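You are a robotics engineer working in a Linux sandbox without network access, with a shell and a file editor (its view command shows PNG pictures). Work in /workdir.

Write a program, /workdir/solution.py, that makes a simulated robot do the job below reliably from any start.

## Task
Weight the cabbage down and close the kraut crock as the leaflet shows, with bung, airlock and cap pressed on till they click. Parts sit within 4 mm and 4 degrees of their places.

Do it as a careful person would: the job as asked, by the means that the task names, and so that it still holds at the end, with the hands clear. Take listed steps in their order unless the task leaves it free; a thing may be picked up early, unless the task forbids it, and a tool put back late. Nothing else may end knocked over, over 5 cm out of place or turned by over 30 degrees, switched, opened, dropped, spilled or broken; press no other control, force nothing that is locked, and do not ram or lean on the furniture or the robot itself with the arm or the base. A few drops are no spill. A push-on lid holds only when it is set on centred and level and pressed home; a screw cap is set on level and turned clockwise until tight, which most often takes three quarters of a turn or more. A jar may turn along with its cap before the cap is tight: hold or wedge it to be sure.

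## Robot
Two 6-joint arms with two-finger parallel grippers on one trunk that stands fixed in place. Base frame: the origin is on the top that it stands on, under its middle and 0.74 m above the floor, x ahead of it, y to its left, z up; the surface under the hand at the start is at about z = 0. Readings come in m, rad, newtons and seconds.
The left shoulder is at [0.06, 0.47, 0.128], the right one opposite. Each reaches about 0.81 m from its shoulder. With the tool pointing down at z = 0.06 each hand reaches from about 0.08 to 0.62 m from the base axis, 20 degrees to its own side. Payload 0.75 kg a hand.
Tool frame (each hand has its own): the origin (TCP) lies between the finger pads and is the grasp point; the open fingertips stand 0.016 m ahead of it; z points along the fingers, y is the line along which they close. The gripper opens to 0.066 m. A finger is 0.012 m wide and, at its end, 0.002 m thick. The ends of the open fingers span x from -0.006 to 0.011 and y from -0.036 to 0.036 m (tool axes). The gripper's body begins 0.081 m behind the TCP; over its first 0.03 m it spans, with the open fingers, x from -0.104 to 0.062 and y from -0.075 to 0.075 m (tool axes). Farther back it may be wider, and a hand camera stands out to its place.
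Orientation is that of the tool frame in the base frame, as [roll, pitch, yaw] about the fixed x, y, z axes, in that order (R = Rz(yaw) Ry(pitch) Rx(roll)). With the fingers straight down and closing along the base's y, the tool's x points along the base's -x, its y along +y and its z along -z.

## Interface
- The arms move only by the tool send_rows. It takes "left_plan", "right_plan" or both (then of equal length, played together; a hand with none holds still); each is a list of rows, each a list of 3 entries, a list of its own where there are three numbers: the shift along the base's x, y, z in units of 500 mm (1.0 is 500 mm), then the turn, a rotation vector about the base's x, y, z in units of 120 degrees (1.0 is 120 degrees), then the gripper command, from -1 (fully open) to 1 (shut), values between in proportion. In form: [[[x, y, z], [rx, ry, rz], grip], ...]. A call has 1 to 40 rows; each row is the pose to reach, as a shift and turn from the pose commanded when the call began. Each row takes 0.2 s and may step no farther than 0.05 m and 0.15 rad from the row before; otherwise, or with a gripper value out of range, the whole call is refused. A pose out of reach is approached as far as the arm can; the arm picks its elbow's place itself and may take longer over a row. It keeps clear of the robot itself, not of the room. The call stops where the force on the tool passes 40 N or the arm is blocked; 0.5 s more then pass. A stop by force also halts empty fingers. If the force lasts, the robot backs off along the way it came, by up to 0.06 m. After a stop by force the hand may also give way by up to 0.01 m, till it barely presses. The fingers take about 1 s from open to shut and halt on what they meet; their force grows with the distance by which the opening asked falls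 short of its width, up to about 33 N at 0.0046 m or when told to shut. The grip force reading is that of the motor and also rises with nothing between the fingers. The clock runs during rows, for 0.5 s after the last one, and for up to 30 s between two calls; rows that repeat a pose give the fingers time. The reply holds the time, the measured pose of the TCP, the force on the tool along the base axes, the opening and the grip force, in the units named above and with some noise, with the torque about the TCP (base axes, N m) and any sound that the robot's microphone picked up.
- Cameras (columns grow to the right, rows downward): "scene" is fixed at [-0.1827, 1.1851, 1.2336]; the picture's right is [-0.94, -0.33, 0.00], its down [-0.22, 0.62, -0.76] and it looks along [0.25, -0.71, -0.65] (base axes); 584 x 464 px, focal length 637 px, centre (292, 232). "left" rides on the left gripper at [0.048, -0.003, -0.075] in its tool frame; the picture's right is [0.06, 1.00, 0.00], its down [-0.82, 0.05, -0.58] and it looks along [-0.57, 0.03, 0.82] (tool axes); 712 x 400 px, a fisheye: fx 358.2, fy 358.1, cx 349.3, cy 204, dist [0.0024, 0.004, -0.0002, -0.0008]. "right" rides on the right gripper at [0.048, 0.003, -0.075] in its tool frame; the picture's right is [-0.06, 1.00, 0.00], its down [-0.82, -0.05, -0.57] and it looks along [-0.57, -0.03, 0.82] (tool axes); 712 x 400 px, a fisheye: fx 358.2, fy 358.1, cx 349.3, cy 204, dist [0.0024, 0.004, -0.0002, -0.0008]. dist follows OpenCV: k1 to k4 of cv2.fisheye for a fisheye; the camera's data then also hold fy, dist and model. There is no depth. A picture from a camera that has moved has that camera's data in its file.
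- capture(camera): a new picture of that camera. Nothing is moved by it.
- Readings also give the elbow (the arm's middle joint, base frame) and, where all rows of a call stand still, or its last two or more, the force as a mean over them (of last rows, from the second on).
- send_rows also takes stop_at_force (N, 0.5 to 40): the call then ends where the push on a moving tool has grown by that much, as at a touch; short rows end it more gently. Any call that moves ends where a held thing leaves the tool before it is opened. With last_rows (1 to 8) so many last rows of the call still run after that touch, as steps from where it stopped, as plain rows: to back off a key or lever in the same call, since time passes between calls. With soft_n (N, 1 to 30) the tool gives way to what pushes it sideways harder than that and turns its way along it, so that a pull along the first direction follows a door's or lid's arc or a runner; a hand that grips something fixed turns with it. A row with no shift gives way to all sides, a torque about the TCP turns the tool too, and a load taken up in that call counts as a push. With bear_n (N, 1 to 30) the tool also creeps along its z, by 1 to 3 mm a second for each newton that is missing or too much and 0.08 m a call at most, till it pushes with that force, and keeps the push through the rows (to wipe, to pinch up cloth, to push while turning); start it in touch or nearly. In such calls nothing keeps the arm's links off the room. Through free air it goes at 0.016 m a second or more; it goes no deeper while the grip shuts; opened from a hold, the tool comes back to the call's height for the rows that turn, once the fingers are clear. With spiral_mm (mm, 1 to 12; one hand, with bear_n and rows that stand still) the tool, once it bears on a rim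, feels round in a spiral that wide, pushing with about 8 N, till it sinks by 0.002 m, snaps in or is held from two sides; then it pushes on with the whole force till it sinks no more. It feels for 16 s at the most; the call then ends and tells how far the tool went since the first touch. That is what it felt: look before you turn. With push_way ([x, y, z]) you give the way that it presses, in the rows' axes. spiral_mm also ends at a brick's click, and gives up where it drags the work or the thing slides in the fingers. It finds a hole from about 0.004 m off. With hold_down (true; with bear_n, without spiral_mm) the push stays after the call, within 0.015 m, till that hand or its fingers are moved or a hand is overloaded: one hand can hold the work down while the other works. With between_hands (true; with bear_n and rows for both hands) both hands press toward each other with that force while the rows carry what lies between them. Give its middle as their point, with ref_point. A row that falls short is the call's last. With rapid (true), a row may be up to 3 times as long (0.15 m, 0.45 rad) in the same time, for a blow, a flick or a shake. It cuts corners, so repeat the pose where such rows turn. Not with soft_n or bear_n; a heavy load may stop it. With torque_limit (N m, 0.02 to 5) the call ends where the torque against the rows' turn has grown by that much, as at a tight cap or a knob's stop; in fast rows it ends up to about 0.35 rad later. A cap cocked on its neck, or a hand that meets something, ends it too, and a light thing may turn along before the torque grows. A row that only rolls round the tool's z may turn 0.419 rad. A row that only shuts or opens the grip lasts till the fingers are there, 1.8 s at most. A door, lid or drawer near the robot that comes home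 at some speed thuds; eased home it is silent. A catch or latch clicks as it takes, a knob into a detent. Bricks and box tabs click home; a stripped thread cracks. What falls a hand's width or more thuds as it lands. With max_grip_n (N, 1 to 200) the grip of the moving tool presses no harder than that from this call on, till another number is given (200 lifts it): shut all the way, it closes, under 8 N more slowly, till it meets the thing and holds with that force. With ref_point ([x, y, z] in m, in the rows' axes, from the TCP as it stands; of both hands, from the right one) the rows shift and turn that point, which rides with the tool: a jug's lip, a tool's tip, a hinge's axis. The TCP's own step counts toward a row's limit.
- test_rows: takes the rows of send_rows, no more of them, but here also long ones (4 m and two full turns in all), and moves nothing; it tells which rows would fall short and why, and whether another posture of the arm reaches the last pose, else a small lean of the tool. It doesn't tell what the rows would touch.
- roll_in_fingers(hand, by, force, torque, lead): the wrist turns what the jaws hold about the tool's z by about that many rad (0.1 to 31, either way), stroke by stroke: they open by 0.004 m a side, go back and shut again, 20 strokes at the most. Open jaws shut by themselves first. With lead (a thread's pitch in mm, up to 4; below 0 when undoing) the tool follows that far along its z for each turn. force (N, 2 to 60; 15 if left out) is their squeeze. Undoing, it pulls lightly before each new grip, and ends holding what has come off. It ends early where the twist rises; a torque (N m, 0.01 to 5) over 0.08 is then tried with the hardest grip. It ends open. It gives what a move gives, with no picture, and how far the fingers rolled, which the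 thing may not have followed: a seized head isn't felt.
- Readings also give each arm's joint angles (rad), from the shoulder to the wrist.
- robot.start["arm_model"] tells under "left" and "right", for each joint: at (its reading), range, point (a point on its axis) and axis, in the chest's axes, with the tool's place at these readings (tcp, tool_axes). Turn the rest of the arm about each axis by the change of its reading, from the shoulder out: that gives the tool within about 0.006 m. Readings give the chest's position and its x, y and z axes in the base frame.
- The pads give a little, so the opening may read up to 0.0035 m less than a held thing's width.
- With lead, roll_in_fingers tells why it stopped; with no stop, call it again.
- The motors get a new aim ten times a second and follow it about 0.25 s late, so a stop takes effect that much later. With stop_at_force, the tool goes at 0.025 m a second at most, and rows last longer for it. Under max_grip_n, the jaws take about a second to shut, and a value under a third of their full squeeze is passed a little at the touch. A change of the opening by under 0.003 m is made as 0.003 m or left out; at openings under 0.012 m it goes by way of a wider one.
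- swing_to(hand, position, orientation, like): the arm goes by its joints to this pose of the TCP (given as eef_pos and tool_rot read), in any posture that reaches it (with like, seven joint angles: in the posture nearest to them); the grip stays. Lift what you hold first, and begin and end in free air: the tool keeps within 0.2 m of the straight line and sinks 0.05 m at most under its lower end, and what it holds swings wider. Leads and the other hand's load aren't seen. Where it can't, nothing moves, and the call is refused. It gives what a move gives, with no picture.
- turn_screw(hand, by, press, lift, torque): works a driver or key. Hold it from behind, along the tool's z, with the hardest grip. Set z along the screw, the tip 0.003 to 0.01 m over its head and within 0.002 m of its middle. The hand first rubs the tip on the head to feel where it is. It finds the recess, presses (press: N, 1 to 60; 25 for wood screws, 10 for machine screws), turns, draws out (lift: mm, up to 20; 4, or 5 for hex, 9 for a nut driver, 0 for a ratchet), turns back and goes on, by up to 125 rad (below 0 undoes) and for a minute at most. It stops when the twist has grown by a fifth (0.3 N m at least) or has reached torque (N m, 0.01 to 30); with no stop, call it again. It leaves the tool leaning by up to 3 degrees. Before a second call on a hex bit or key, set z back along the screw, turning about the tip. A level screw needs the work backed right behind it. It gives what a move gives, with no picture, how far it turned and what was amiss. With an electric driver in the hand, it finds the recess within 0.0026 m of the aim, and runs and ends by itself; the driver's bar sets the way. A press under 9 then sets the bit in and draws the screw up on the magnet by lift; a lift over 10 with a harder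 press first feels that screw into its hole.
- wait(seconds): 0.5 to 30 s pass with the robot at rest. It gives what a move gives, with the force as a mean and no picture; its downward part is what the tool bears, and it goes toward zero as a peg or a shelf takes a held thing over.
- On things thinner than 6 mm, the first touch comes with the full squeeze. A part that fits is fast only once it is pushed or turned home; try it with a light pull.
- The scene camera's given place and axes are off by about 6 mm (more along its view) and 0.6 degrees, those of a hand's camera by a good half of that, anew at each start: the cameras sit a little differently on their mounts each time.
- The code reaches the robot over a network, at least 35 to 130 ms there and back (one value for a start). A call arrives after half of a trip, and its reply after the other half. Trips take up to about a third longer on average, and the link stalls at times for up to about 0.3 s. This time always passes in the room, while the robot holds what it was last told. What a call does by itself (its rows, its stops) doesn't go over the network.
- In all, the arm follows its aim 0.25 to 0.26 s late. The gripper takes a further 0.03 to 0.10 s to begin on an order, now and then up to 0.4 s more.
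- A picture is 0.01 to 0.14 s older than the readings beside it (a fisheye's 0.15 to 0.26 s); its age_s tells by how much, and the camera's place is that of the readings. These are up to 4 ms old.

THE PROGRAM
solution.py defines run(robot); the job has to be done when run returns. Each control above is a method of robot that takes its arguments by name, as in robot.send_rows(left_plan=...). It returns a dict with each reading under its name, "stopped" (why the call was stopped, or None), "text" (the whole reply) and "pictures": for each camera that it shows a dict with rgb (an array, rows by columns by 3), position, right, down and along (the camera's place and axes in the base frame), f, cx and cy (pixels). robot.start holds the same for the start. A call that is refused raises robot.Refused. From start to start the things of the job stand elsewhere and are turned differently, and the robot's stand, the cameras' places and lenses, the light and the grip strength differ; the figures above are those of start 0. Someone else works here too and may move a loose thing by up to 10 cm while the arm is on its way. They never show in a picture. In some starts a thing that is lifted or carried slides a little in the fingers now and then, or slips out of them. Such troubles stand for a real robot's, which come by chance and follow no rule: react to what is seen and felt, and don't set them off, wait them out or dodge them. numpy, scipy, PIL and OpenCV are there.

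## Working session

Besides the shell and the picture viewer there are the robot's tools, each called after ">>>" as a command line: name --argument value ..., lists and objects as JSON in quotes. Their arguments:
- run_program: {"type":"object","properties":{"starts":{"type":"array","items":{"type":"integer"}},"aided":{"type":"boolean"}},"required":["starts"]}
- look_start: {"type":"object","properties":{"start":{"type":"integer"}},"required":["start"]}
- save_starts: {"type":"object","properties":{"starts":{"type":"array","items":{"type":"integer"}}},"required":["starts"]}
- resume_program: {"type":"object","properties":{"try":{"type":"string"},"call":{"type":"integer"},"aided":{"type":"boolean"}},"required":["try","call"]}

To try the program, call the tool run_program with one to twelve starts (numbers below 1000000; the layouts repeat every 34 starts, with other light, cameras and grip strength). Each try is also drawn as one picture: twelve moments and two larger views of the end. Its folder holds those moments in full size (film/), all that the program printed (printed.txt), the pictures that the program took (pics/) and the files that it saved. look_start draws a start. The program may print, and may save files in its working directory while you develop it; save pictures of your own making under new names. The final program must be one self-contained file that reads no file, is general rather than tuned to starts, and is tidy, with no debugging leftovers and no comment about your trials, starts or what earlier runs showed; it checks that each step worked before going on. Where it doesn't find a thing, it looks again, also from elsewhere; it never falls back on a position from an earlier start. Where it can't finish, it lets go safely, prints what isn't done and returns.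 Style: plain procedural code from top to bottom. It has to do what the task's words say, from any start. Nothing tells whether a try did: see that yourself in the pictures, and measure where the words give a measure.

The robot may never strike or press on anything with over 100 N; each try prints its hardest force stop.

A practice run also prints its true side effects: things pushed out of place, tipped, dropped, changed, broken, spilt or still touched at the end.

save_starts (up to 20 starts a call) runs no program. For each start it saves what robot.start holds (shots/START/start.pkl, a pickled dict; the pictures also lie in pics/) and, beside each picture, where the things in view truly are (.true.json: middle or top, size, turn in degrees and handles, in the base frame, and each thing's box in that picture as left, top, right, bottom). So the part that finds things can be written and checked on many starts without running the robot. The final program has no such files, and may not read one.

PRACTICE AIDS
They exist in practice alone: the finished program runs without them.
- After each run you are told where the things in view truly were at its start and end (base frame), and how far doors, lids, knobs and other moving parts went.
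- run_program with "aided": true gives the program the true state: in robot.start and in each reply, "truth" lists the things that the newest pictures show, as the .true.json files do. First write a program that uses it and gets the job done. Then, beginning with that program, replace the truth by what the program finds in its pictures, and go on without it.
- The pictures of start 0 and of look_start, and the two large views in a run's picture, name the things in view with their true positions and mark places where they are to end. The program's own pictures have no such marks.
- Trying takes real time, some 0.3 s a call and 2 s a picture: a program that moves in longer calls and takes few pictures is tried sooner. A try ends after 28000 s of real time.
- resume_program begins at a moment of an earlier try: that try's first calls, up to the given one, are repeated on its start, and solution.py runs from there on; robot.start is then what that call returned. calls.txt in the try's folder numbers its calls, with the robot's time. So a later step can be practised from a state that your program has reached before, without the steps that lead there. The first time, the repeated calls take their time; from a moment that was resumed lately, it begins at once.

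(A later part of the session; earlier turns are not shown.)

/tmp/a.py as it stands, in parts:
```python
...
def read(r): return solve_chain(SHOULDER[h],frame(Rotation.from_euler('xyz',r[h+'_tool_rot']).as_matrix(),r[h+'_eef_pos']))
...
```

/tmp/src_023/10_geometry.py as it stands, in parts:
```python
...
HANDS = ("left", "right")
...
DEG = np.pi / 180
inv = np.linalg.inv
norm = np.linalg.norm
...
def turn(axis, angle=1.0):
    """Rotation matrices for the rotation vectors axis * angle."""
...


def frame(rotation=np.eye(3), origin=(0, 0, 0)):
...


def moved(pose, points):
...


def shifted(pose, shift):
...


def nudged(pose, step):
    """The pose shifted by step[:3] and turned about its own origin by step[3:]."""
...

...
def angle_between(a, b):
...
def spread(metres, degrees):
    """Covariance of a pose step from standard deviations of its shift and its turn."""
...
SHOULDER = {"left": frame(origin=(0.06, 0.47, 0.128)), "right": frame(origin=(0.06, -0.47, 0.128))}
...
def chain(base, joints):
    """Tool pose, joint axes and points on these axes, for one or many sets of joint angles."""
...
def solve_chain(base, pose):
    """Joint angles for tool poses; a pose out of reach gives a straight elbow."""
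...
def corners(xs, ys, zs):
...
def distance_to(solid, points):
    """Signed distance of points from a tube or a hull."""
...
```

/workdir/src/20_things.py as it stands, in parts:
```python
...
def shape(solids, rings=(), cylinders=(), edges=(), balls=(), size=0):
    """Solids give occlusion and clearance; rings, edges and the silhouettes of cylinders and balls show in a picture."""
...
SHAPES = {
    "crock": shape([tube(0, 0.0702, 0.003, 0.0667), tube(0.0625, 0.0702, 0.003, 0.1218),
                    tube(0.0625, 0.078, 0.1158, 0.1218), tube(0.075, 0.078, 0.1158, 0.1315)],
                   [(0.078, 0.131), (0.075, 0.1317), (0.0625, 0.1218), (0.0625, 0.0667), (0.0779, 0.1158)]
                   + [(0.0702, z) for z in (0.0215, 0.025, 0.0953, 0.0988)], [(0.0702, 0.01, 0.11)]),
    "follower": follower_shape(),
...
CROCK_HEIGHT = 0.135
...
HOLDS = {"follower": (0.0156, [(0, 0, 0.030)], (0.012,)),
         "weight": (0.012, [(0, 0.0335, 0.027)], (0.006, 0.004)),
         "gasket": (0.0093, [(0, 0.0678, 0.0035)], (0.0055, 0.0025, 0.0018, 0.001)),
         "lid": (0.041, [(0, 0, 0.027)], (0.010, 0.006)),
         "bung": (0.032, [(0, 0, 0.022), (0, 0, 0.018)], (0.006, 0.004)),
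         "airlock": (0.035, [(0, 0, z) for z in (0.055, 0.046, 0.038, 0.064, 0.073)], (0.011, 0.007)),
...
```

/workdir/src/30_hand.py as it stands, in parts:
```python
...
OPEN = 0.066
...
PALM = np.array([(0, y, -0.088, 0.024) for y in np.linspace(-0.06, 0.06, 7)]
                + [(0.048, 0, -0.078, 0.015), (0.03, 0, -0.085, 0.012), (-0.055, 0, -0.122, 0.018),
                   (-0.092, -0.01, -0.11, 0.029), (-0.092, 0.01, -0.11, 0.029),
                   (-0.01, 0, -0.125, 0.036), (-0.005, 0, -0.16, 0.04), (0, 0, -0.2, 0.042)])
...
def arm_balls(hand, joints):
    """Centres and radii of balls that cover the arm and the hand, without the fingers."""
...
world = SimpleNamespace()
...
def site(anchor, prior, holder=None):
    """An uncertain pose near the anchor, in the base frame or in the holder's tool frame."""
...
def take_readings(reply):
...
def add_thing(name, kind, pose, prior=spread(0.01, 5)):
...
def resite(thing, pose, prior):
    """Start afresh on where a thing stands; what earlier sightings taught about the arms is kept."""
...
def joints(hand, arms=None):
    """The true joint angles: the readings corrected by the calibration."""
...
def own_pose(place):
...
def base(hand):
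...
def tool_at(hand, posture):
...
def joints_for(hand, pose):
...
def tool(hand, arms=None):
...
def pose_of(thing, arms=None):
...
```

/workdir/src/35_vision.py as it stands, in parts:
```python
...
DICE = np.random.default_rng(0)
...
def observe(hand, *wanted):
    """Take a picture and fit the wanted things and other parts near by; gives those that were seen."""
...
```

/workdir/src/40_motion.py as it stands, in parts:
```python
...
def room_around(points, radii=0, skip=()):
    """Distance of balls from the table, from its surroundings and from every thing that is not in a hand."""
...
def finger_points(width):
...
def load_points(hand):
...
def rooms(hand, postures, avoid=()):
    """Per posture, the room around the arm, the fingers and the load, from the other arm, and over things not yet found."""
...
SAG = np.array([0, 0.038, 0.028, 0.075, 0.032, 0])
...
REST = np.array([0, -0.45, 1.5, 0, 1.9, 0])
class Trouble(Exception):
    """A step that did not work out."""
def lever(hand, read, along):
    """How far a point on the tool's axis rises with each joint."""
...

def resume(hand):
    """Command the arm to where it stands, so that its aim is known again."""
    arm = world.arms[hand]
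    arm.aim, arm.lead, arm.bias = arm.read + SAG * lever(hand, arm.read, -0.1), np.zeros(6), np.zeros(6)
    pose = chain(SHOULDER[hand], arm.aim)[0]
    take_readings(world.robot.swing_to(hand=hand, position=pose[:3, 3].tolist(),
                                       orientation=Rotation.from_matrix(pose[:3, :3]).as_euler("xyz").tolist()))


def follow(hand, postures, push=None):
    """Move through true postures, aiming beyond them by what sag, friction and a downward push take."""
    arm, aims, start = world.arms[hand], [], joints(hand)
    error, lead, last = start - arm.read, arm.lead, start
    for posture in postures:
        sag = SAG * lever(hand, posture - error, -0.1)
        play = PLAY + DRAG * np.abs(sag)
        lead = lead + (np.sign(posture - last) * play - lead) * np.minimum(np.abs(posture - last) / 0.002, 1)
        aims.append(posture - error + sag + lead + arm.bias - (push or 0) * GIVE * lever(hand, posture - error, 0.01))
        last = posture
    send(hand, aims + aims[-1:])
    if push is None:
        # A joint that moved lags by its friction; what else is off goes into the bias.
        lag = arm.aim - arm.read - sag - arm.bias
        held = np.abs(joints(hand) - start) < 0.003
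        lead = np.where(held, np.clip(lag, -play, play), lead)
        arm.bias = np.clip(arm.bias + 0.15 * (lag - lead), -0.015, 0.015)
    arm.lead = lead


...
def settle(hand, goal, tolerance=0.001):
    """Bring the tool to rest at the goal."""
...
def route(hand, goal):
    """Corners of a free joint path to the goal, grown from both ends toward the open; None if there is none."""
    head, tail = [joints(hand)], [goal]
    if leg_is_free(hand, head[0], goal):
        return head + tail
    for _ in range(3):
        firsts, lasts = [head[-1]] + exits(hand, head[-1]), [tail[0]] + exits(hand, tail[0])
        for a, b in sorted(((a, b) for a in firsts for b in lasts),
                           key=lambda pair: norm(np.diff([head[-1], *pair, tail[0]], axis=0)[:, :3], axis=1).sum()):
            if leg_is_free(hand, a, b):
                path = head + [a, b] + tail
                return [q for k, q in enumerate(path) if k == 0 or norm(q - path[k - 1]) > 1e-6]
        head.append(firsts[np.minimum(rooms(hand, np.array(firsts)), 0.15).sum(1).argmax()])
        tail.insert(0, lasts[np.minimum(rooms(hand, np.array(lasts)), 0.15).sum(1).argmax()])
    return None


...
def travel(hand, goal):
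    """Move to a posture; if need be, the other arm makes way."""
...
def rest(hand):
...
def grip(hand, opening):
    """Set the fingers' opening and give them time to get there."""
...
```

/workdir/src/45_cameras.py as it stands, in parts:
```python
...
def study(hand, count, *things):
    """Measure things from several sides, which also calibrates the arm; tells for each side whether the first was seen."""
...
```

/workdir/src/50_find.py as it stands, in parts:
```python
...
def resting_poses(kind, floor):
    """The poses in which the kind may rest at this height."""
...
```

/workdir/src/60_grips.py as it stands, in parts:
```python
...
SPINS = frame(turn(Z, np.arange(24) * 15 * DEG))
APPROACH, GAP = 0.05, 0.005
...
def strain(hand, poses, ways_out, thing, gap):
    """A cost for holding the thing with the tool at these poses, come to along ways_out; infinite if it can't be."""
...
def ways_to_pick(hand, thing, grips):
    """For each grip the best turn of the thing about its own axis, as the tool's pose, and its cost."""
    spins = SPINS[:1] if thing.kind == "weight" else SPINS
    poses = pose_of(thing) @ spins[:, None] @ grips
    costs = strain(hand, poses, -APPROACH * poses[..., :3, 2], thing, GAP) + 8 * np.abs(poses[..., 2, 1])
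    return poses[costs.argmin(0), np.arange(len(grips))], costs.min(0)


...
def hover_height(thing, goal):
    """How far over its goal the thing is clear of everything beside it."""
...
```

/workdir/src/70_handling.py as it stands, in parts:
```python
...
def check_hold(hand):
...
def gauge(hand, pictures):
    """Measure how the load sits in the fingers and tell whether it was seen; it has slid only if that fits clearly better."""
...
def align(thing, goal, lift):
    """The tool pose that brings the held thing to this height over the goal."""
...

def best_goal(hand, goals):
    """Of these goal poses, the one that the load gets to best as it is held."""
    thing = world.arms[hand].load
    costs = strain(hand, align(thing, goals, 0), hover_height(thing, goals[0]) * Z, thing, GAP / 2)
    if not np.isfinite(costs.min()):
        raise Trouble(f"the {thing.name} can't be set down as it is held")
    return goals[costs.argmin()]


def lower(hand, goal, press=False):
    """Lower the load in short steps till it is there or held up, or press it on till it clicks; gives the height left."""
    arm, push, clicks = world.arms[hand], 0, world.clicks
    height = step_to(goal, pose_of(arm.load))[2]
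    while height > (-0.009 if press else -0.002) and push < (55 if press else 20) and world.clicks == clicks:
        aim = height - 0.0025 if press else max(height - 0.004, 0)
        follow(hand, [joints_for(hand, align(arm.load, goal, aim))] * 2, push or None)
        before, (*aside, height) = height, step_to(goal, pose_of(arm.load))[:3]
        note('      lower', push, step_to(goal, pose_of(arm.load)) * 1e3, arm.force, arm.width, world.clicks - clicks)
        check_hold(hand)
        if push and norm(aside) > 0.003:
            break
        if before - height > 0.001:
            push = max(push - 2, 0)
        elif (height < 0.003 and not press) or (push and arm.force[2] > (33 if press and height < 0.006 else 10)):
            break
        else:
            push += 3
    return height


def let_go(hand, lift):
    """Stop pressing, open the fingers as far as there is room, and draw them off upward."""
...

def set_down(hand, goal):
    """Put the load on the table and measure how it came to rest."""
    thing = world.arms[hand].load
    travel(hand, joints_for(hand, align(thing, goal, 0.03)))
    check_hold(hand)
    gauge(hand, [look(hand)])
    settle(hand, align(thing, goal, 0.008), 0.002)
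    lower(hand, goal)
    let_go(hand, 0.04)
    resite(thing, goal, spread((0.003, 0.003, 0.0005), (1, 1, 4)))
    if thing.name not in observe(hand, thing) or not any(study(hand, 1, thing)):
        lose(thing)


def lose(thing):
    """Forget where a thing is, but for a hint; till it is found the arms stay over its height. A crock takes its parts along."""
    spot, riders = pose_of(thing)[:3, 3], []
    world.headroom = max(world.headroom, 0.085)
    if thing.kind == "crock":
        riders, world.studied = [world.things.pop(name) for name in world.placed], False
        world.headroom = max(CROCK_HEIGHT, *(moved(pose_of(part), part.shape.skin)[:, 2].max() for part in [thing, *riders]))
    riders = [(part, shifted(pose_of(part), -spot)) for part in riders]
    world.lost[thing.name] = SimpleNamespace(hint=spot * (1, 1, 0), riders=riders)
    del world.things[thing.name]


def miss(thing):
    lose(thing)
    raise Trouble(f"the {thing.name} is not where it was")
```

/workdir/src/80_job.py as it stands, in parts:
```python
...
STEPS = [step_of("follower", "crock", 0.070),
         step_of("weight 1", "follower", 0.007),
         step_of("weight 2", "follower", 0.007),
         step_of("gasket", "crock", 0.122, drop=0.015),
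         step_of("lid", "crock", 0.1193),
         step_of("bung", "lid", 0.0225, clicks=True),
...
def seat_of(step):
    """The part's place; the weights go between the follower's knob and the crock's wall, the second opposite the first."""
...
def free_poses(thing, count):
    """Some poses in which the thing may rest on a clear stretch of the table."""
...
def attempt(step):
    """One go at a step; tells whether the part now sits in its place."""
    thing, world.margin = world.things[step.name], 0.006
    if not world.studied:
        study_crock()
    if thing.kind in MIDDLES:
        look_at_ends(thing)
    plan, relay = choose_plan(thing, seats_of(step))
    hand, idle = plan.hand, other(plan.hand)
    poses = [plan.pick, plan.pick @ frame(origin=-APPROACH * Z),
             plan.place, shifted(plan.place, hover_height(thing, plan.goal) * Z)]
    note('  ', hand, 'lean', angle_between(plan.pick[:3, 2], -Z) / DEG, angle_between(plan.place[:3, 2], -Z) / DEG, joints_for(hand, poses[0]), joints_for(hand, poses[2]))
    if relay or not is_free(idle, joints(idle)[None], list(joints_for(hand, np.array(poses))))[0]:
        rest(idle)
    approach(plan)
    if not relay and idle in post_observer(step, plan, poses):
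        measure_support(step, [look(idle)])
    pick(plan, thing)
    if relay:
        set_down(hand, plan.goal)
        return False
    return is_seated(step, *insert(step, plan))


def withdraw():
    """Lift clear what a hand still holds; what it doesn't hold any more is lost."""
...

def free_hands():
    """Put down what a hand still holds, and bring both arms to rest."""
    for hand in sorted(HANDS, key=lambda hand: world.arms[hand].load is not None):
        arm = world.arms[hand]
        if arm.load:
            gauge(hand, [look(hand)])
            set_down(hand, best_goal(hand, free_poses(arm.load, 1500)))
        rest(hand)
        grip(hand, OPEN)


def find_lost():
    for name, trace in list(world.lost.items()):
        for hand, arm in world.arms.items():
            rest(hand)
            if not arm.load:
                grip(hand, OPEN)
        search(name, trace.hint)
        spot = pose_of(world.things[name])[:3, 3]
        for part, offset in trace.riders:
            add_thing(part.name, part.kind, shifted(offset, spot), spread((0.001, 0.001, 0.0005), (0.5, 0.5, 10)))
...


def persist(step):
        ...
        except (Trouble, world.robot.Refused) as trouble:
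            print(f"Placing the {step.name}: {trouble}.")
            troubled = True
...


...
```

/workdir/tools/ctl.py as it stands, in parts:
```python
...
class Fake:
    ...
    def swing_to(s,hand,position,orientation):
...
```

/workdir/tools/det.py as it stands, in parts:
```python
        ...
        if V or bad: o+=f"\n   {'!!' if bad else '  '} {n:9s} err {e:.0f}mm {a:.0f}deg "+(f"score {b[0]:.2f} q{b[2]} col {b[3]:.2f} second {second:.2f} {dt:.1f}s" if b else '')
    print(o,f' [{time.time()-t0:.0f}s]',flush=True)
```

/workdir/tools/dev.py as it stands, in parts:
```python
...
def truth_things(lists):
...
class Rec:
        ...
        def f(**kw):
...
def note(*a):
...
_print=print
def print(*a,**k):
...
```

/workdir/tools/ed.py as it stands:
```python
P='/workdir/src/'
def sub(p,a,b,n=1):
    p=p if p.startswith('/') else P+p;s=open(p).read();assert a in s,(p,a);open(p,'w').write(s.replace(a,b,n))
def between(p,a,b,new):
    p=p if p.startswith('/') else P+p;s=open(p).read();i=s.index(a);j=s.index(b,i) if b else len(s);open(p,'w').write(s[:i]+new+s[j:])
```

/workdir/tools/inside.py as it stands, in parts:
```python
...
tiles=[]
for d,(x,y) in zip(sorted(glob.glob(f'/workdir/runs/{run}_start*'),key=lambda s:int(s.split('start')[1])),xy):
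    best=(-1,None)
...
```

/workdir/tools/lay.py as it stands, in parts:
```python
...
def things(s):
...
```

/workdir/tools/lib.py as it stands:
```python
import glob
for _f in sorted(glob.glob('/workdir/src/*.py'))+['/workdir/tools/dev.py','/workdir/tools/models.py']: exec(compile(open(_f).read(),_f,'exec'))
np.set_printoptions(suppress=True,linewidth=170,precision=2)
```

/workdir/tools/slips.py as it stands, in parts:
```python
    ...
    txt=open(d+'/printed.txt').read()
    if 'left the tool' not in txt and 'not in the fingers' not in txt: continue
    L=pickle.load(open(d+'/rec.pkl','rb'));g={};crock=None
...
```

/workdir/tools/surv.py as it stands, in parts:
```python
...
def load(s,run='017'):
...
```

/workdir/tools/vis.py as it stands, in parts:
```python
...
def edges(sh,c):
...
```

View /workdir/view/m.jpg

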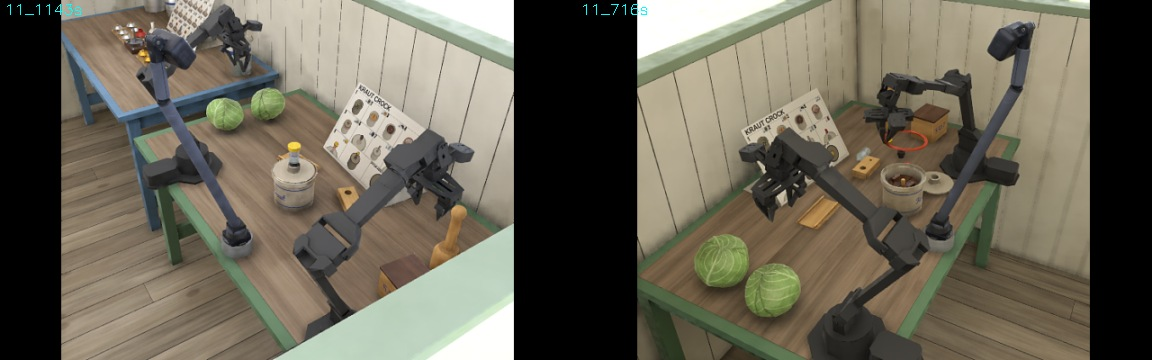

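```bash
cd /workdir && python - <<'EOF'
import pickle,numpy as np
L=pickle.load(open('/workdir/runs/028_start332/rec.pkl','rb'))
for i,(n,kw,r,a) in enumerate(L):
    if 232<i<243:
        print(i,n,[k for k in kw if 'plan' in k] or kw,len(kw.get('left_plan',kw.get('right_plan',[]))),r.get('stopped'),'L',r.get('left_eef_pos'),r.get('left_joint angles'),'R',r.get('right_eef_pos'),r.get('right_joint angles'),r.get('right_contact_force'))
        if n!='capture' and ('reach' in r['text'] or r['stopped']): print(r['text'][:1200])
EOF
sed -n 233,245p runs/028_start332/calls.txt; cat tools/sc.py | head -30
```

```text
233 send_rows ['right_plan'] 5 None L [0.1556, -0.0461, 0.2295] [1.552, 0.209, 0.0, 1.456, -0.545, 0.972, 0.051] R [0.3561, 0.0286, 0.0613] [0.969, 0.843, 0.0, 0.817, 0.199, 1.401, 2.306] [1.3, 1.4, -6.2]
234 send_rows ['right_plan'] 10 None L [0.1556, -0.0463, 0.2294] [1.552, 0.209, 0.0, 1.456, -0.545, 0.972, 0.051] R [0.3357, -0.0052, 0.1708] [0.963, 0.63, 0.0, 0.84, 0.195, 1.59, 2.327] [13.4, 19.9, 3.6]
235 capture {'camera': 'right'} 0 None L None None R None None None
236 send_rows ['right_plan'] 40 None L [0.1406, -0.0491, 0.2284] [1.578, 0.211, 0.0, 1.456, -0.538, 0.97, 0.049] R [0.2479, -0.0607, 0.1962] [1.127, 0.307, 0.0, 1.265, 0.03, 1.555, -0.288] [11.7, 15.4, 5.8]
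237 send_rows ['right_plan'] 19 stopped in row 15 (right hand): the arm was blocked (hand on the other arm); the commanded pose is now the measured one L [0.1165, -0.0563, 0.2178] [1.62, 0.232, 0.0, 1.457, -0.527, 0.953, -0.023] R [0.2185, -0.0589, 0.1794] [1.206, 0.264, 0.0, 1.384, -0.009, 1.464, -1.051] [1.3, 3.7, 3.3]
time: 663.3
left_eef_pos: [0.1165, -0.0563, 0.2178]
left_tool_rot: [2.557, 0.401, 1.178]
left_contact_force: [0.5, 8.7, -4.4]
left_torque: [-0.25, -0.02, -0.13]
left_width: 0.0661
left_grasp_force: 0.1
left_joint angles: [1.62, 0.232, 0.0, 1.457, -0.527, 0.953, -0.023]
left_elbow: [0.0539, 0.343, 0.4062]
right_eef_pos: [0.2185, -0.0589, 0.1794]
right_tool_rot: [-3.112, 0.007, -0.883]
right_contact_force: [1.3, 3.7, 3.3]
right_torque: [-0.31, 0.0, 0.03]
right_width: 0.008
right_grasp_force: 32.7
right_joint angles: [1.206, 0.264, 0.0, 1.384, -0.009, 1.464, -1.051]
right_elbow: [0.1081, -0.343, 0.4019]
right joints allow a turn about the tool's z of: [4.014, -1.92]
chest position: [-0.0001, 0.0001, 0.128]
chest axes: [[1.0, 0.0, 0.0], [0.0, 1.0, 0.0], [0.0, 0.0, 1.0]]
stops so far: 1
stopped in row 15 (right hand): the arm was blocked (hand on the other arm); the commanded pose is now the measured one
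238 send_rows ['right_plan'] 3 None L [0.1165, -0.0565, 0.2184] [1.62, 0.232, 0.0, 1.456, -0.529, 0.953, -0.03] R [0.2188, -0.06, 0.1901] [1.206, 0.264, 0.0, 1.349, -0.012, 1.508, -1.045] [-0.4, -1.5, -6.3]
239 send_rows ['left_plan'] 40 None L [0.2372, 0.4595, 0.3692] [-0.002, -0.604, 0.0, 1.63, 0.058, 1.904, -0.056] R [0.2188, -0.0592, 0.1934] [1.206, 0.26, 0.0, 1.344, -0.01, 1.51, -1.056] [0.7, 2.1, -2.0]
240 send_rows ['left_plan'] 2 None L [0.2374, 0.4594, 0.3686] [-0.002, -0.604, 0.0, 1.632, 0.058, 1.902, -0.056] R [0.2188, -0.0592, 0.1936] [1.206, 0.26, 0.0, 1.342, -0.01, 1.51, -1.056] [0.1, 2.1, -2.9]
241 send_rows ['left_plan'] 4 None L [0.2373, 0.4594, 0.3685] [-0.002, -0.604, 0.0, 1.634, 0.058, 1.902, -0.056] R [0.2189, -0.0591, 0.1939] [1.206, 0.26, 0.0, 1.342, -0.01, 1.51, -1.056] [0.2, 2.2, -2.6]
242 capture {'camera': 'right'} 0 None L None None R None None None
233 647.7 s send_rows
234 650.2 s send_rows
235 650.3 s capture
236 659.9 s send_rows
237 663.3 s send_rows
238 664.5 s send_rows
239 675.0 s send_rows
240 675.9 s send_rows
241 677.3 s send_rows
242 677.3 s capture
243 678.8 s send_rows
244 680.2 s send_rows
245 681.5 s send_rows
exec(open('/workdir/tools/lib.py').read())
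import sys
import re
begin(SimpleNamespace(start=pickle.load(open('shots/18/start.pkl','rb'))))
out=pickle.load(open('runs/010_start18/sc.pkl','rb'));h='right';rows=[]
def rooms(Q):
    c,r=arm_balls(h,Q);T=tool_at(h,Q);tips=moved(T,np.vstack([finger_corners(OPEN,1),finger_corners(OPEN,-1)]));n=len(PALM)
    P=np.concatenate([c[:,:n],tips],1);R=np.r_[r[:n],np.zeros(tips.shape[1])];o=[]
    for name in("right arm's base","trunk"):
        t=world.things[name];o.append(np.min([(distance_to(s,moved(inv(pose_of(t)),P))-R).min(1) for s in t.shape.solids],0))
    _,ax,pt=chain(base(h),Q)
    def seg(a,b,P,R):
        d=(b-a)[:,None];t=np.clip(((P-a[:,None])*d).sum(2)/(d*d).sum(2),0,1);return (norm(P-a[:,None]-t[...,None]*d,axis=2)-R).min(1)
    o.append(seg(pt[:,1],pt[:,2],P,R));o.append(seg(pt[:,2],pt[:,3],c[:,10:12],r[10:12]));o.append(seg(pt[:,2],pt[:,3],c[:,:9],r[:9]))
    return np.array(o).T
F=[];B=[]
for Q,t in out:
    k=int(re.search(r'row (\d+)',t).group(1))-1 if 'body' in t else 30
    R=np.c_[rooms(Q)*1e3,Q];F.append(R[:k])
    if k<30: B.append(R[k])
F=np.vstack(F);B=np.array(B);print('free min',np.sort(F[:,:5],0)[[0,5,20]].round())
th=np.array(eval(sys.argv[1])) if len(sys.argv)>1 else np.array([0,0,0,0,0])
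m=(B[:,:5]>th).all(1);print('unexplained',m.sum(),'of',len(B),'free lost',(F[:,:5]<th).any(1).mean())
for b in B[m][:45]: print(b[:5].round(),b[5:],tool_at(h,b[5:])[:3,3])
```

```bash
cd /workdir && export OMP_NUM_THREADS=1 OPENBLAS_NUM_THREADS=1 && (python tools/again.py 028_start332 234 >/dev/null 2>&1 &) ; cat > tools/bumps.py <<'EOF'
"""bumps.py NNN...: calls in which the idle arm moved"""
import sys,glob,pickle,numpy as np
for run in sys.argv[1:]:
    for d in sorted(glob.glob(f'/workdir/runs/{run}_start*')):
        try: L=pickle.load(open(d+'/rec.pkl','rb'))
        except Exception: continue
        last=L[0][2];out=[];mx=0
        for i,(n,kw,r,_) in enumerate(L):
            if n=='capture': continue
            if n=='send_rows':
                o='right' if 'left_plan' in kw else 'left';e=np.linalg.norm(np.subtract(r[o+'_eef_pos'],last[o+'_eef_pos']))
                if e>.003: out.append((i,o,round(e*1e3,1)))
                if r['stopped'] and 'left the tool' not in r['stopped']: out.append((i,r['stopped'][:70]))
            last=r
        if out: print(d.split('/')[-1],out)
        del L
EOF
python tools/bumps.py 023 024 025 027 028; sleep 45; ls -la runs/028_start332/world_end.pkl
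```

```text
023_start221 [(112, 'left', np.float64(3.1))]
023_start222 [(317, 'right', np.float64(3.2))]
023_start223 [(202, 'left', np.float64(5.7))]
023_start228 [(141, 'left', np.float64(3.2)), (370, 'stopped in row 3 (right hand): the force on the tool passed its limit ')]
023_start231 [(182, 'left', np.float64(3.1)), (457, 'right', np.float64(3.0))]
024_start236 [(103, 'left', np.float64(3.7)), (428, 'right', np.float64(3.4))]
024_start237 [(273, 'right', np.float64(5.9))]
024_start266 [(375, 'left', np.float64(7.3))]
024_start268 [(237, 'right', np.float64(6.2))]
025_start241 [(145, 'left', np.float64(4.1)), (251, 'left', np.float64(4.1))]
025_start244 [(176, 'left', np.float64(3.2))]
027_start321 [(283, 'right', np.float64(3.4)), (394, 'right', np.float64(3.1))]
027_start324 [(306, 'right', np.float64(3.0))]
028_start330 [(105, 'left', np.float64(3.6))]
028_start331 [(108, 'left', np.float64(3.4))]
028_start332 [(236, 'left', np.float64(15.3)), (237, 'left', np.float64(27.3)), (237, 'stopped in row 15 (right hand): the arm was blocked (hand on the other'), (239, 'right', np.float64(3.4))]
028_start334 [(404, 'right', np.float64(3.2)), (456, 'left', np.float64(5.7))]
028_start335 [(444, 'right', np.float64(4.5))]ls: cannot access 'runs/028_start332/world_end.pkl': No such file or directory
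```

```bash
cd /workdir && export OMP_NUM_THREADS=1 OPENBLAS_NUM_THREADS=1 && sleep 30; ls -la runs/028_start332/world_end.pkl; cat > /tmp/col.py <<'EOF'
exec(open('/workdir/tools/lib.py').read())
import pickle
d='/workdir/runs/028_start332';w=pickle.load(open(d+'/world_end.pkl','rb'));vars(world).update(w);world.robot=None
L=pickle.load(open(d+'/rec.pkl','rb'));h='right';arm=world.arms[h];ql=joints('left');print('left',ql,tool('left')[:3,3])
err=joints(h)-arm.read
def path(i):
    start=chain(SHOULDER[h],L[i-1][3][h][0] if i==236 else L[i][3][h][0])[0]
    P=np.array([nudged(start,np.r_[np.array(r[0])*.5,np.array(r[1])*120*DEG]) for r in L[i][1]['right_plan']])
    Q=solve_chain(SHOULDER[h],P);return np.array([q-SAG*lever(h,q,-.1)+err for q in Q])
def balls(side,q):
    c,r=arm_balls(side,q);e=np.vstack([corners((0,),(-.03,.03),(0,-.04)),load_points(side)[::4]])
    return np.vstack([c,moved(tool_at(side,q),e)]),np.r_[r,.02,.032,.02,.032,[.01]*(len(e)-4)]
Q=np.vstack([path(236),path(237)]);c2,r2=balls('left',ql)
for k,q in list(enumerate(Q))[::3]:
    c,r=balls(h,q);D=norm(c[:,None]-c2,axis=2)-r[:,None]-r2;a,b=np.unravel_index(D.argmin(),D.shape)
    print(k,q,tool_at(h,q)[:3,3]*1e3,round(D.min()*1e3),a,b,rooms(h,q[None])[0]*1e3)
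print(len(PALM),len(arm_balls(h,q)[1]))
EOF
python /tmp/col.py; python - <<'EOF'
import pickle
for r,i in [('023_start223',202),('024_start237',273),('024_start266',375),('024_start268',237),('028_start334',456)]:
    L=pickle.load(open(f'/workdir/runs/{r}/rec.pkl','rb'));print(r,[(l[0],[k for k in l[1] if 'plan' in k]) for l in L[i-2:i+1]],L[i][2]['left_eef_pos'],L[i][2]['right_eef_pos'])
EOF
```

```text
-rw-r--r-- 1 agent agent 4446582 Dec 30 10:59 runs/028_start332/world_end.pkl
left [-1.56  0.21  1.45  0.55  0.95 -0.02] [ 0.15 -0.05  0.23]
0 [0.97 0.6  0.85 0.1  1.59 2.32] [337.99  -8.23 175.88] 64 0 29 [182.69 159.5  147.02  43.53 159.5 ]
3 [0.97 0.5  0.86 0.1  1.68 2.33] [324.46 -30.14 222.29] 59 0 30 [173.07 205.91 178.82  39.49 205.91]
6 [0.97 0.41 0.87 0.11 1.77 2.34] [308.7  -55.52 265.97] 64 27 29 [163.88 249.59 210.73  44.04 249.59]
9 [0.97 0.4  0.87 0.1  1.77 2.32] [306.21 -56.83 269.47] 63 27 29 [165.24 253.07 215.31  42.64 253.07]
12 [0.98 0.39 0.89 0.1  1.76 2.23] [303.78 -55.56 267.05] 61 27 29 [173.17 250.56 219.98  40.74 250.56]
15 [0.99 0.39 0.91 0.09 1.75 2.07] [300.09 -54.59 262.85] 59 27 29 [187.17 246.25 228.03  38.95 246.25]
18 [1.01 0.38 0.94 0.07 1.73 1.86] [295.03 -53.49 257.11] 58 28 29 [183.55 240.41 240.95  37.81 240.41]
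21 [1.03 0.37 0.98 0.06 1.71 1.6 ] [288.79 -52.45 250.1 ] 48 7 6 [183.24 233.34 230.54  28.   233.34]
24 [1.05 0.36 1.03 0.04 1.69 1.31] [281.61 -51.69 242.08] 38 50 29 [188.18 225.37 202.97  17.62 224.75]
27 [1.07 0.34 1.08 0.02 1.66 1.  ] [273.72 -51.37 233.35] 20 50 29 [181.36  88.62  83.84  -0.03 213.14]
30 [ 1.1   0.33  1.13 -0.    1.63  0.66] [265.39 -51.59 224.19] 18 50 29 [174.18  78.15  69.61  -1.82 200.9 ]
33 [ 1.12  0.32  1.18 -0.02  1.6   0.33] [256.88 -52.4  214.89] 2 49 27 [166.86  67.98  57.46 -18.35 189.  ]
36 [ 1.15  0.3   1.23 -0.04  1.58 -0.01] [248.49 -53.77 205.76] -25 6 30 [166.5   57.63  47.07 -44.79 178.42]
39 [ 1.17  0.29  1.28 -0.06  1.55 -0.32] [240.49 -55.59 197.08] -32 6 30 [161.71  48.83  39.02 -51.96 169.79]
42 [ 1.19  0.28  1.32 -0.08  1.52 -0.62] [233.16 -57.7  189.13] -18 30 29 [153.07  40.79  32.78 -38.05 163.52]
45 [ 1.21  0.27  1.36 -0.09  1.5  -0.87] [226.75 -59.91 182.19] -12 5 29 [144.92  33.99  28.65 -32.09 159.45]
48 [ 1.22  0.26  1.39 -0.11  1.49 -1.08] [221.52 -61.95 176.52] -27 9 30 [121.89  28.75  25.87 -46.86 157.07]
51 [ 1.24  0.25  1.42 -0.12  1.47 -1.24] [217.7  -63.6  172.36] -39 9 30 [107.26  24.58  24.24 -58.76 155.79]
54 [ 1.24  0.25  1.43 -0.12  1.46 -1.33] [215.5  -64.59 169.99] -41 9 30 [ 99.87  22.23  23.47 -61.49 153.5 ]
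57 [ 1.24  0.25  1.43 -0.12  1.46 -1.34] [215.07 -64.8  169.51] -41 9 30 [ 98.48  21.78  23.34 -61.23 153.04]
15 27
023_start223 [('capture', []), ('capture', []), ('send_rows', ['right_plan'])] [0.3126, -0.0053, 0.1622] [0.3352, -0.3868, 0.3212]
024_start237 [('send_rows', ['right_plan']), ('capture', []), ('send_rows', ['left_plan'])] [0.2844, 0.4664, 0.3818] [0.3647, -0.0054, 0.0609]
024_start266 [('send_rows', ['left_plan']), ('capture', []), ('send_rows', ['right_plan'])] [0.2605, -0.033, 0.0475] [0.2831, -0.462, 0.3772]
024_start268 [('capture', []), ('capture', []), ('send_rows', ['left_plan'])] [0.2737, 0.4667, 0.3768] [0.2689, 0.0032, 0.1942]
028_start334 [('send_rows', ['left_plan']), ('capture', []), ('send_rows', ['right_plan'])] [0.26, -0.0356, 0.0506] [0.2831, -0.4626, 0.3764]
```

```bash
cd /workdir && export OMP_NUM_THREADS=1 OPENBLAS_NUM_THREADS=1 && python - <<'EOF'
exec(open('tools/ed.py').read())
sub('40_motion.py','''    head, tail = [joints(hand)], [goal]
    if leg_is_free''','''    head, tail, room = [joints(hand)], [goal], rooms(hand, goal[None])[0]
    note('        goal room', hand, room * 1e3) if room[:4].min() < 0.008 else None
    if room[:3].min() < world.margin - 0.008 or room[3] < 0.005:
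        return None
    if leg_is_free''')
between('40_motion.py','def resume(hand):','def follow(','''def resume(hand):
    """Command the arm to where it stands, so that its aim is known again."""
    arm = world.arms[hand]
    arm.aim, arm.lead, arm.bias = arm.read, np.zeros(6), np.zeros(6)
    aim = arm.read + SAG * lever(hand, arm.read, -0.1)
    pose = chain(SHOULDER[hand], aim)[0]
    take_readings(world.robot.swing_to(hand=hand, position=pose[:3, 3].tolist(),
                                       orientation=Rotation.from_matrix(pose[:3, :3]).as_euler("xyz").tolist()))
    arm.aim = aim


''')
between('70_handling.py','def best_goal(hand, goals):','def lower(','''def goal_costs(hand, goals):
    thing = world.arms[hand].load
    return strain(hand, align(thing, goals, 0), hover_height(thing, goals[0]) * Z, thing, GAP / 2)


def best_goal(hand, goals):
    """Of these goal poses, the one that the load gets to best as it is held."""
    costs = goal_costs(hand, goals)
    if not np.isfinite(costs.min()):
        raise Trouble(f"the {world.arms[hand].load.name} can't be set down as it is held")
    return goals[costs.argmin()]


''')
between('70_handling.py','def set_down(hand, goal):','def lose(','''def set_down(hand, goal):
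    """Put the load on the table."""
    thing = world.arms[hand].load
    travel(hand, joints_for(hand, align(thing, goal, 0.03)))
    check_hold(hand)
    gauge(hand, [look(hand)])
    settle(hand, align(thing, goal, 0.008), 0.002)
    lower(hand, goal)
    let_go(hand, 0.04)


''')
sub('80_job.py','''        set_down(hand, plan.goal)
        return False
''','''        set_down(hand, plan.goal)
        resite(thing, plan.goal, spread((0.003, 0.003, 0.0005), (1, 1, 4)))
        if thing.name not in observe(hand, thing) or not any(study(hand, 1, thing)):
            lose(thing)
        return False
''')
between('80_job.py','def free_hands():','def find_lost','''def put_aside(hand):
    """Lay the load on a clear stretch of the table or, if the grip doesn't allow that, let go of it just over one."""
    thing = world.arms[hand].load
    gauge(hand, [look(hand)])
    goals = free_poses(thing, 1500)
    if not np.isfinite(goal_costs(hand, goals).min()):
        downward = frame(turn(Y, np.pi))
        lowest = moved(downward, np.vstack([load_points(hand), finger_points(0)]))[:, 2].min()
        hanging = SPINS[DICE.integers(len(SPINS), size=len(goals))] @ downward @ own_pose(thing.site)
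        goals = frame(hanging[:, :3, :3], np.c_[goals[:, :2, 3], hanging[:, 2, 3] - lowest + 0.004])
    set_down(hand, best_goal(hand, goals))
    lose(thing)


def free_hands():
    """Put down what a hand still holds, and bring both arms to rest."""
    for hand in sorted(HANDS, key=lambda hand: world.arms[hand].load is not None):
        if world.arms[hand].load:
            put_aside(hand)
        rest(hand)
        resume(hand)
        grip(hand, OPEN)


''')
EOF
cat > /tmp/t1.py <<'EOF'
exec(open('/workdir/tools/lib.py').read())
import pickle,glob
d='/workdir/runs/028_start332';w=pickle.load(open(d+'/world_end.pkl','rb'));vars(world).update(w);world.robot=None
for t in world.things.values(): t.shape=SHAPES[t.kind]
print('route to bad goal',route('right',np.array([1.24,.25,1.43,-.12,1.46,-1.34])))
look=lambda h:None;gauge=lambda *a:None
def set_down(hand,goal):
    t=world.arms[hand].load;T=align(t,goal,0);print(goal[:3,3],angle_between(goal[:3,2],Z)/DEG,T[:3,3],joints_for(hand,T),rooms(hand,joints_for(hand,T)[None])*1e3,rooms(hand,joints_for(hand,align(t,goal,.03))[None])*1e3)
lose=lambda t:None
for k in range(3): put_aside('right')
EOF
python /tmp/t1.py
```

```text
route to bad goal None
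[ 0.35 -0.11  0.01] 7.2584830634219015 [ 0.39 -0.16  0.03] [0.73 0.44 1.64 0.01 1.06 0.22] [[ 59.06   9.53   4.   144.06   4.  ]] [[ 67.95  29.76  20.19 147.28  34.  ]]
[ 0.29 -0.25  0.01] 7.2584830634219015 [ 0.34 -0.29  0.03] [ 0.53  0.13  2.13  0.01  0.88 -0.25] [[ 60.26   9.53   4.   205.06   4.  ]] [[ 67.93  24.6   18.97 191.39  34.  ]]
[ 0.37 -0.11  0.01] 7.2584830634219015 [ 0.38 -0.18  0.03] [0.72 0.4  1.71 0.01 1.03 0.73] [[ 59.1    9.53   4.   149.99   4.  ]] [[ 60.34  19.71  23.6  151.4   34.  ]]
```

```bash
cd /workdir && export OMP_NUM_THREADS=1 OPENBLAS_NUM_THREADS=1 && python - <<'EOF'
exec(open('tools/ed.py').read())
sub('60_grips.py','''    return poses[costs.argmin(0), np.arange(len(grips))], costs.min(0)
''','''    usable = np.isfinite(costs)
    open_fingers = moved(poses[usable], finger_points(OPEN) - APPROACH * Z)
    costs[usable] += np.where(room_around(open_fingers).min(-1) > 0.002, 0, np.inf)
    return poses[costs.argmin(0), np.arange(len(grips))], costs.min(0)
''')
EOF
cat > tools/layouts.py <<'EOF'
exec(open('/workdir/tools/lib.py').read())
import glob,pickle
out={}
for d in sorted(glob.glob('/workdir/runs/02[0-8]_start*'))[::-1]:
    n=int(d.split('start')[1])%34
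    if n in out or not os.path.exists(d+'/rec.pkl'): continue
    L=pickle.load(open(d+'/rec.pkl','rb'))
    if 'truth' not in L[0][2]: continue
    out[n]=truth_things([r['truth'] for _,_,r,_ in L[:38] if 'truth' in r]);del L
    print(n,len(out[n]),end='; ')
pickle.dump(out,open('/workdir/tools/layouts.pkl','wb'));print(sorted(out),list(out[0]))
for n in out:
    print(n,[(k,round(angle_between(T[:3,2],Z)/DEG)) for k,(_,T) in out[n].items() if k!='airlock' and T[2,2]<.99],end='') if any(k!='airlock' and T[2,2]<.99 for k,(_,T) in out[n].items()) else None
EOF
python tools/layouts.py
```

```text
19 17; 15 17; 29 17; 28 17; 27 17; 26 17; 25 17; 24 17; 23 17; 22 17; 21 17; 20 17; 18 17; 17 17; 16 17; 14 17; 13 17; 12 17; 11 17; 10 17; 9 17; 8 17; 7 17; 6 17; 5 17; 4 17; 3 17; 30 17; 2 17; 1 17; 0 17; 33 16; 32 17; 31 17; [0, 1, 2, 3, 4, 5, 6, 7, 8, 9, 10, 11, 12, 13, 14, 15, 16, 17, 18, 19, 20, 21, 22, 23, 24, 25, 26, 27, 28, 29, 30, 31, 32, 33] ['crock', 'follower', 'weight1', 'weight2', 'gasket', 'lid', 'float', 'bung', 'airlock', 'cap', 'tamper', 'rest', 'salt box', 'block', 'leaflet', 'cabbage1', 'cabbage2']
```

```bash
cd /workdir && export OMP_NUM_THREADS=1 OPENBLAS_NUM_THREADS=1 && cat > tools/fake.py <<'EOF'
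"""kinematic harness: fake.py first last [wild]  -> one line per seed; flags model overlaps and dead ends"""
import sys,time,traceback
exec(open('/workdir/tools/lib.py').read())
LAY=pickle.load(open('/workdir/tools/layouts.pkl','rb'));START=pickle.load(open('/workdir/shots/0/start.pkl','rb'))
WILD=len(sys.argv)>3 and int(sys.argv[3]);V=len(sys.argv)>4
S=SimpleNamespace()
class Refused(Exception): pass
def note(*a):
    if V and 'lower' not in str(a[0]): _print(*[np.round(x,2) if isinstance(x,(np.ndarray,float)) else x for x in a])
def print(*a,**k): S.msgs.append(' '.join(map(str,a)));note(*a)
compare=lambda *a:None
def resume(hand): pass
def caller():
    return '<'.join(f.name for f in traceback.extract_stack()[-3:-8:-1] if f.name not in('run','persist','<module>','trial','<listcomp>'))
def follow(hand,postures,push=None):
    arm=world.arms[hand];Q=np.array([joints(hand),*postures]);c=caller()
    if arm.opening>0: arm.width=arm.opening
    r=rooms(hand,Q).min(0);r0=rooms(hand,Q[:1])[0];S.rows+=len(postures)
    lim=np.array([-.004,-.001,-.001,-.005])
    if not c.startswith('sweep'): lim[1:3]=(-.004,-1)
    bad=(r[:4]<lim)&(r[:4]<r0[:4]-.001)
    if bad.any(): S.flags.append(f'{S.step}:{c}{(r[:4]*1e3).round().astype(int).tolist()}')
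    if arm.load and c.startswith('sweep') and S.slips and S.R.random()<.12:
        S.slips-=1;arm.read=Q[S.R.integers(len(Q))]-(joints(hand)-arm.read);drop(arm.load);arm.width=0;raise Trouble('slip')
    arm.read=Q[-1]-(joints(hand)-arm.read)
    if arm.load and 'lower' in c and arm.load.name==S.step and 'insert' in c:
        st=[s for s in STEPS if s.name==S.step][0]
        if st.clicks and pose_of(arm.load)[2,3]<seat_of(st)[2,3]+.001: world.clicks+=1
def grip(hand,opening):
    arm=world.arms[hand];arm.opening=opening;gone=arm.load and arm.load.name in S.truth
    arm.width,arm.squeeze=(HOLDS[arm.load.kind][0],30) if opening==0 and arm.load and not gone else (opening,0)
def fits(kind,T,skip,gap=.004):
    pts=moved(T,SHAPES[kind].edges[:,:3]);pts=np.vstack([pts,pts.mean(0)]);pts[:,2]=np.clip(pts[:,2],.006,1)
    keep=world.things;world.things={k:t for k,t in keep.items() if k not in skip};p=pts.copy();p[:,2]+=0
    room=np.min([distance_to(s,moved(inv(pose_of(t)),pts)).min() for t in world.things.values() if not t.site.holder for s in t.shape.solids]);world.things=keep
    c=T[:3,3];inside=any(norm(pose_of(t)[:2,3]-c[:2])<SHAPES[kind].extent*.9 for k,t in keep.items() if k not in skip and not t.site.holder)
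    return room>gap and not inside and .03<c[0]<.58 and abs(c[1])<.6
def lying(kind,wild):
    poses=np.array(resting_poses(kind,0));up=poses[poses[:,2,2]>.99];odd=poses[poses[:,2,2]<=.99]
    if kind=='cap' and wild and S.R.random()<.3*(WILD>1): return frame(turn(X,np.pi),(0,0,.012))
    p=odd if len(odd) and (not len(up) or (wild and S.R.random()<.6)) else up
    return frame(turn(Z,S.R.uniform(0,6.3)))@p[S.R.integers(len(p))]
def drop(t):
    c=pose_of(t)[:3,3]*(1,1,0)
    for k in range(2000):
        T=shifted(lying(t.kind,1),c+np.r_[S.R.normal(0,.02+k*2e-4,2),0])
        if fits(t.kind,T,[t.name]): S.truth[t.name]=T;return
def look(hand): return SimpleNamespace(hand=hand)
def sight(p,t): return None
def observe(hand,*w):
    if w[0].name==S.mover and S.mover and caller().startswith('pick'):
        S.mover=None;t=w[0]
        for k in range(300):
            T=shifted(pose_of(t),turn(Z,S.R.uniform(0,6.3))@X*S.R.uniform(.05,.1))
            if t.kind=='gasket': T[2,3]=0
            if fits(t.kind,T,[t.name]): S.truth[t.name]=T;break
    return [t.name for t in w if t.name not in S.truth]
def gauge(*a): return True
def measure_support(*a): pass
def scan(*a): pass
def find(name,pictures,floors,may_lean=False):
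    add_thing(name,name.rstrip(' 12'),S.truth.pop(name) if name in S.truth else S.last[name]);return []
_lose=lose
def lose(t): S.last[t.name]=pose_of(t);_lose(t)
_persist=persist
def persist(step): S.step=step.name;_persist(step)
def wake():
    for h,a in world.arms.items():
        a.offsets.value=S.R.normal(0,1,6)*np.array([.6,.6,.6,2,2,2])*DEG;a.base.value=S.R.normal(0,1,6)*np.r_[[.004]*3,[.6*DEG]*3];a.read=REST-a.offsets.value;a.width=OPEN
def survey():
    for n,(k,T) in LAY[S.seed%34].items(): add_thing(n.replace('weight','weight ').replace('cabbage','cabbage '),k,T)
    for n,t in list(world.things.items()):
        if WILD and (t.kind in HOLDS and t.kind!='gasket' and S.R.random()<.6 or t.kind in('crock','block') and S.R.random()<.3):
            for k in range(100):
                c=pose_of(t)[:3,3]*(1,1,0)+np.r_[S.R.uniform(-.07,.07,2),0]
                T=shifted(lying(t.kind,t.kind=='bung' and S.R.random()<.5),c)
                if fits(t.kind,T,[n],.015): t.site=site(T,spread(.001,1));break
    world.headroom=CROCK_HEIGHT
for seed in range(int(sys.argv[1]),int(sys.argv[2])):
    R=np.random.default_rng(seed);DICE=np.random.default_rng(seed);t0=time.time()
    vars(S).update(seed=seed,R=R,msgs=[],flags=[],truth={},last={},rows=0,step='',slips=R.integers(3) if WILD else 0,mover=STEPS[R.integers(9)].name if R.random()<.6 else None)
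    try: run(SimpleNamespace(start=START,Refused=Refused))
    except Exception as e: S.msgs.append('CRASH '+traceback.format_exc()[-600:])
    m=[x.replace('Placing the ','') for x in S.msgs if 'slip' not in x and 'not where' not in x]
    _print(seed,'ok' if len(world.placed)==9 else 'FAIL',f'{time.time()-t0:.0f}s',m[:2]+m[2:][-2:],S.flags[:3],flush=True)
EOF
timeout 500 python tools/fake.py 0 4 0 2>&1 | cut -c1-700 & timeout 500 python tools/fake.py 100 104 1 2>&1 | cut -c1-700; wait
```

```text
0 ok 39s [] []
1 ok 39s [] []
2 ok 37s [] []
3 ok 42s [] []
100 ok 49s [] []
101 ok 48s [] []
102 ok 61s [] []
103 ok 40s [] []
```

```bash
cd /workdir && export OMP_NUM_THREADS=1 OPENBLAS_NUM_THREADS=1; mkdir -p /tmp/fk; (python tools/fake.py 104 174 1 > /tmp/fk/a.txt 2>&1 & python tools/fake.py 174 244 1 > /tmp/fk/b.txt 2>&1; wait)
```

```text
Still running in the background as job /tmp/bash_jobs.1000/b5a971c2166b (pid 10559).
```

```bash
cat /tmp/fk/a.txt /tmp/fk/b.txt | wc -l; cat /tmp/fk/a.txt /tmp/fk/b.txt | grep -v "\[\] \[\]$" | cut -c1-420
```

```text
62
124 ok 52s [] ['weight 1:glide<pick<attempt[-5, 5, 8, 607]', 'weight 1:glide<pick<attempt[-10, 2, 3, 620]']
128 ok 65s ["weight 2: the left arm can't go straight there."] []
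130 FAIL 13s ['weight 2: no way to grip the weight 2 is free.', 'weight 2: no way to grip the weight 2 is free.', 'weight 2: no way to grip the weight 2 is free.', "Stopped: the weight 2 can't be placed. Not done: weight 2, gasket, lid, bung, airlock, float, cap."] []
134 ok 67s ['cap: the right arm finds no free way.'] []
192 ok 70s [] ['weight 1:glide<pick<attempt[-5, 2, 3, 593]']
198 ok 58s ['cap: the left arm finds no free way.'] []
```

```bash
cd /workdir && export OMP_NUM_THREADS=1 OPENBLAS_NUM_THREADS=1 && for s in 130 134 198 128; do echo "--- $s"; python tools/fake.py $s $((s+1)) 1 v 2>&1 | grep -E "==|lean|goal room|Placing" | cut -c1-170 | grep -B4 -m1 -A1 -E "no way|no free|straight"; done; python - <<'EOF'
import pickle
L=pickle.load(open('/workdir/tools/layouts.pkl','rb'))
for s in 130,124,192: print(s%34,{k:T[:2,3].round(2).tolist() for k,(_,T) in L[s%34].items() if k in('crock','weight1','weight2','cabbage1')})
EOF
```

```text
--- 130
== weight 2 inf None
== weight 2 inf None
== weight 2 inf None
== weight 2 inf None
Placing the weight 2: no way to grip the weight 2 is free.
== weight 2 inf None
--- 134
   right lean 15.0 15.0 [0.77 0.47 1.69 0.3  1.09 1.11] [1.04 0.42 1.   0.2  1.54 2.36]
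Placing the cap: the cap is not where it was.
== cap 5.02 None
   right lean 22.5 22.5 [0.75 0.57 1.54 0.47 0.92 1.75] [1.   0.33 1.16 0.31 1.39 2.29]
Placing the cap: the right arm finds no free way.
== cap 3.91 None
--- 198
        goal room left [ 55.85  66.7   62.57 -13.94 155.  ]
== cap 4.98 None
   left lean 15.0 15.0 [-1.28  0.87  0.93  0.25  1.45  1.17] [-1.14  0.12  1.41  0.2   1.44  2.25]
        goal room left [ 54.73  26.9   23.29   1.5  155.  ]
Placing the cap: the left arm finds no free way.
== cap 3.33 None
--- 128
        goal room left [ 95.92  39.67  16.44 -13.77 137.4 ]
== weight 2 3.65 None
   left lean 15.0 15.0 [-0.45  0.73  1.11 -0.27  1.38  1.96] [-1.23  0.68  0.93  0.11  1.28 -0.47]
Placing the weight 2: slip.
Placing the weight 2: the left arm can't go straight there.
== weight 2 inf 5.84
28 {'crock': [0.28, 0.1], 'weight1': [0.35, 0.4], 'weight2': [0.47, 0.46], 'cabbage1': [0.3, 0.66]}
22 {'crock': [0.27, -0.06], 'weight1': [0.21, 0.39], 'weight2': [0.38, 0.35], 'cabbage1': [0.3, 0.52]}
22 {'crock': [0.27, -0.06], 'weight1': [0.21, 0.39], 'weight2': [0.38, 0.35], 'cabbage1': [0.3, 0.52]}
```

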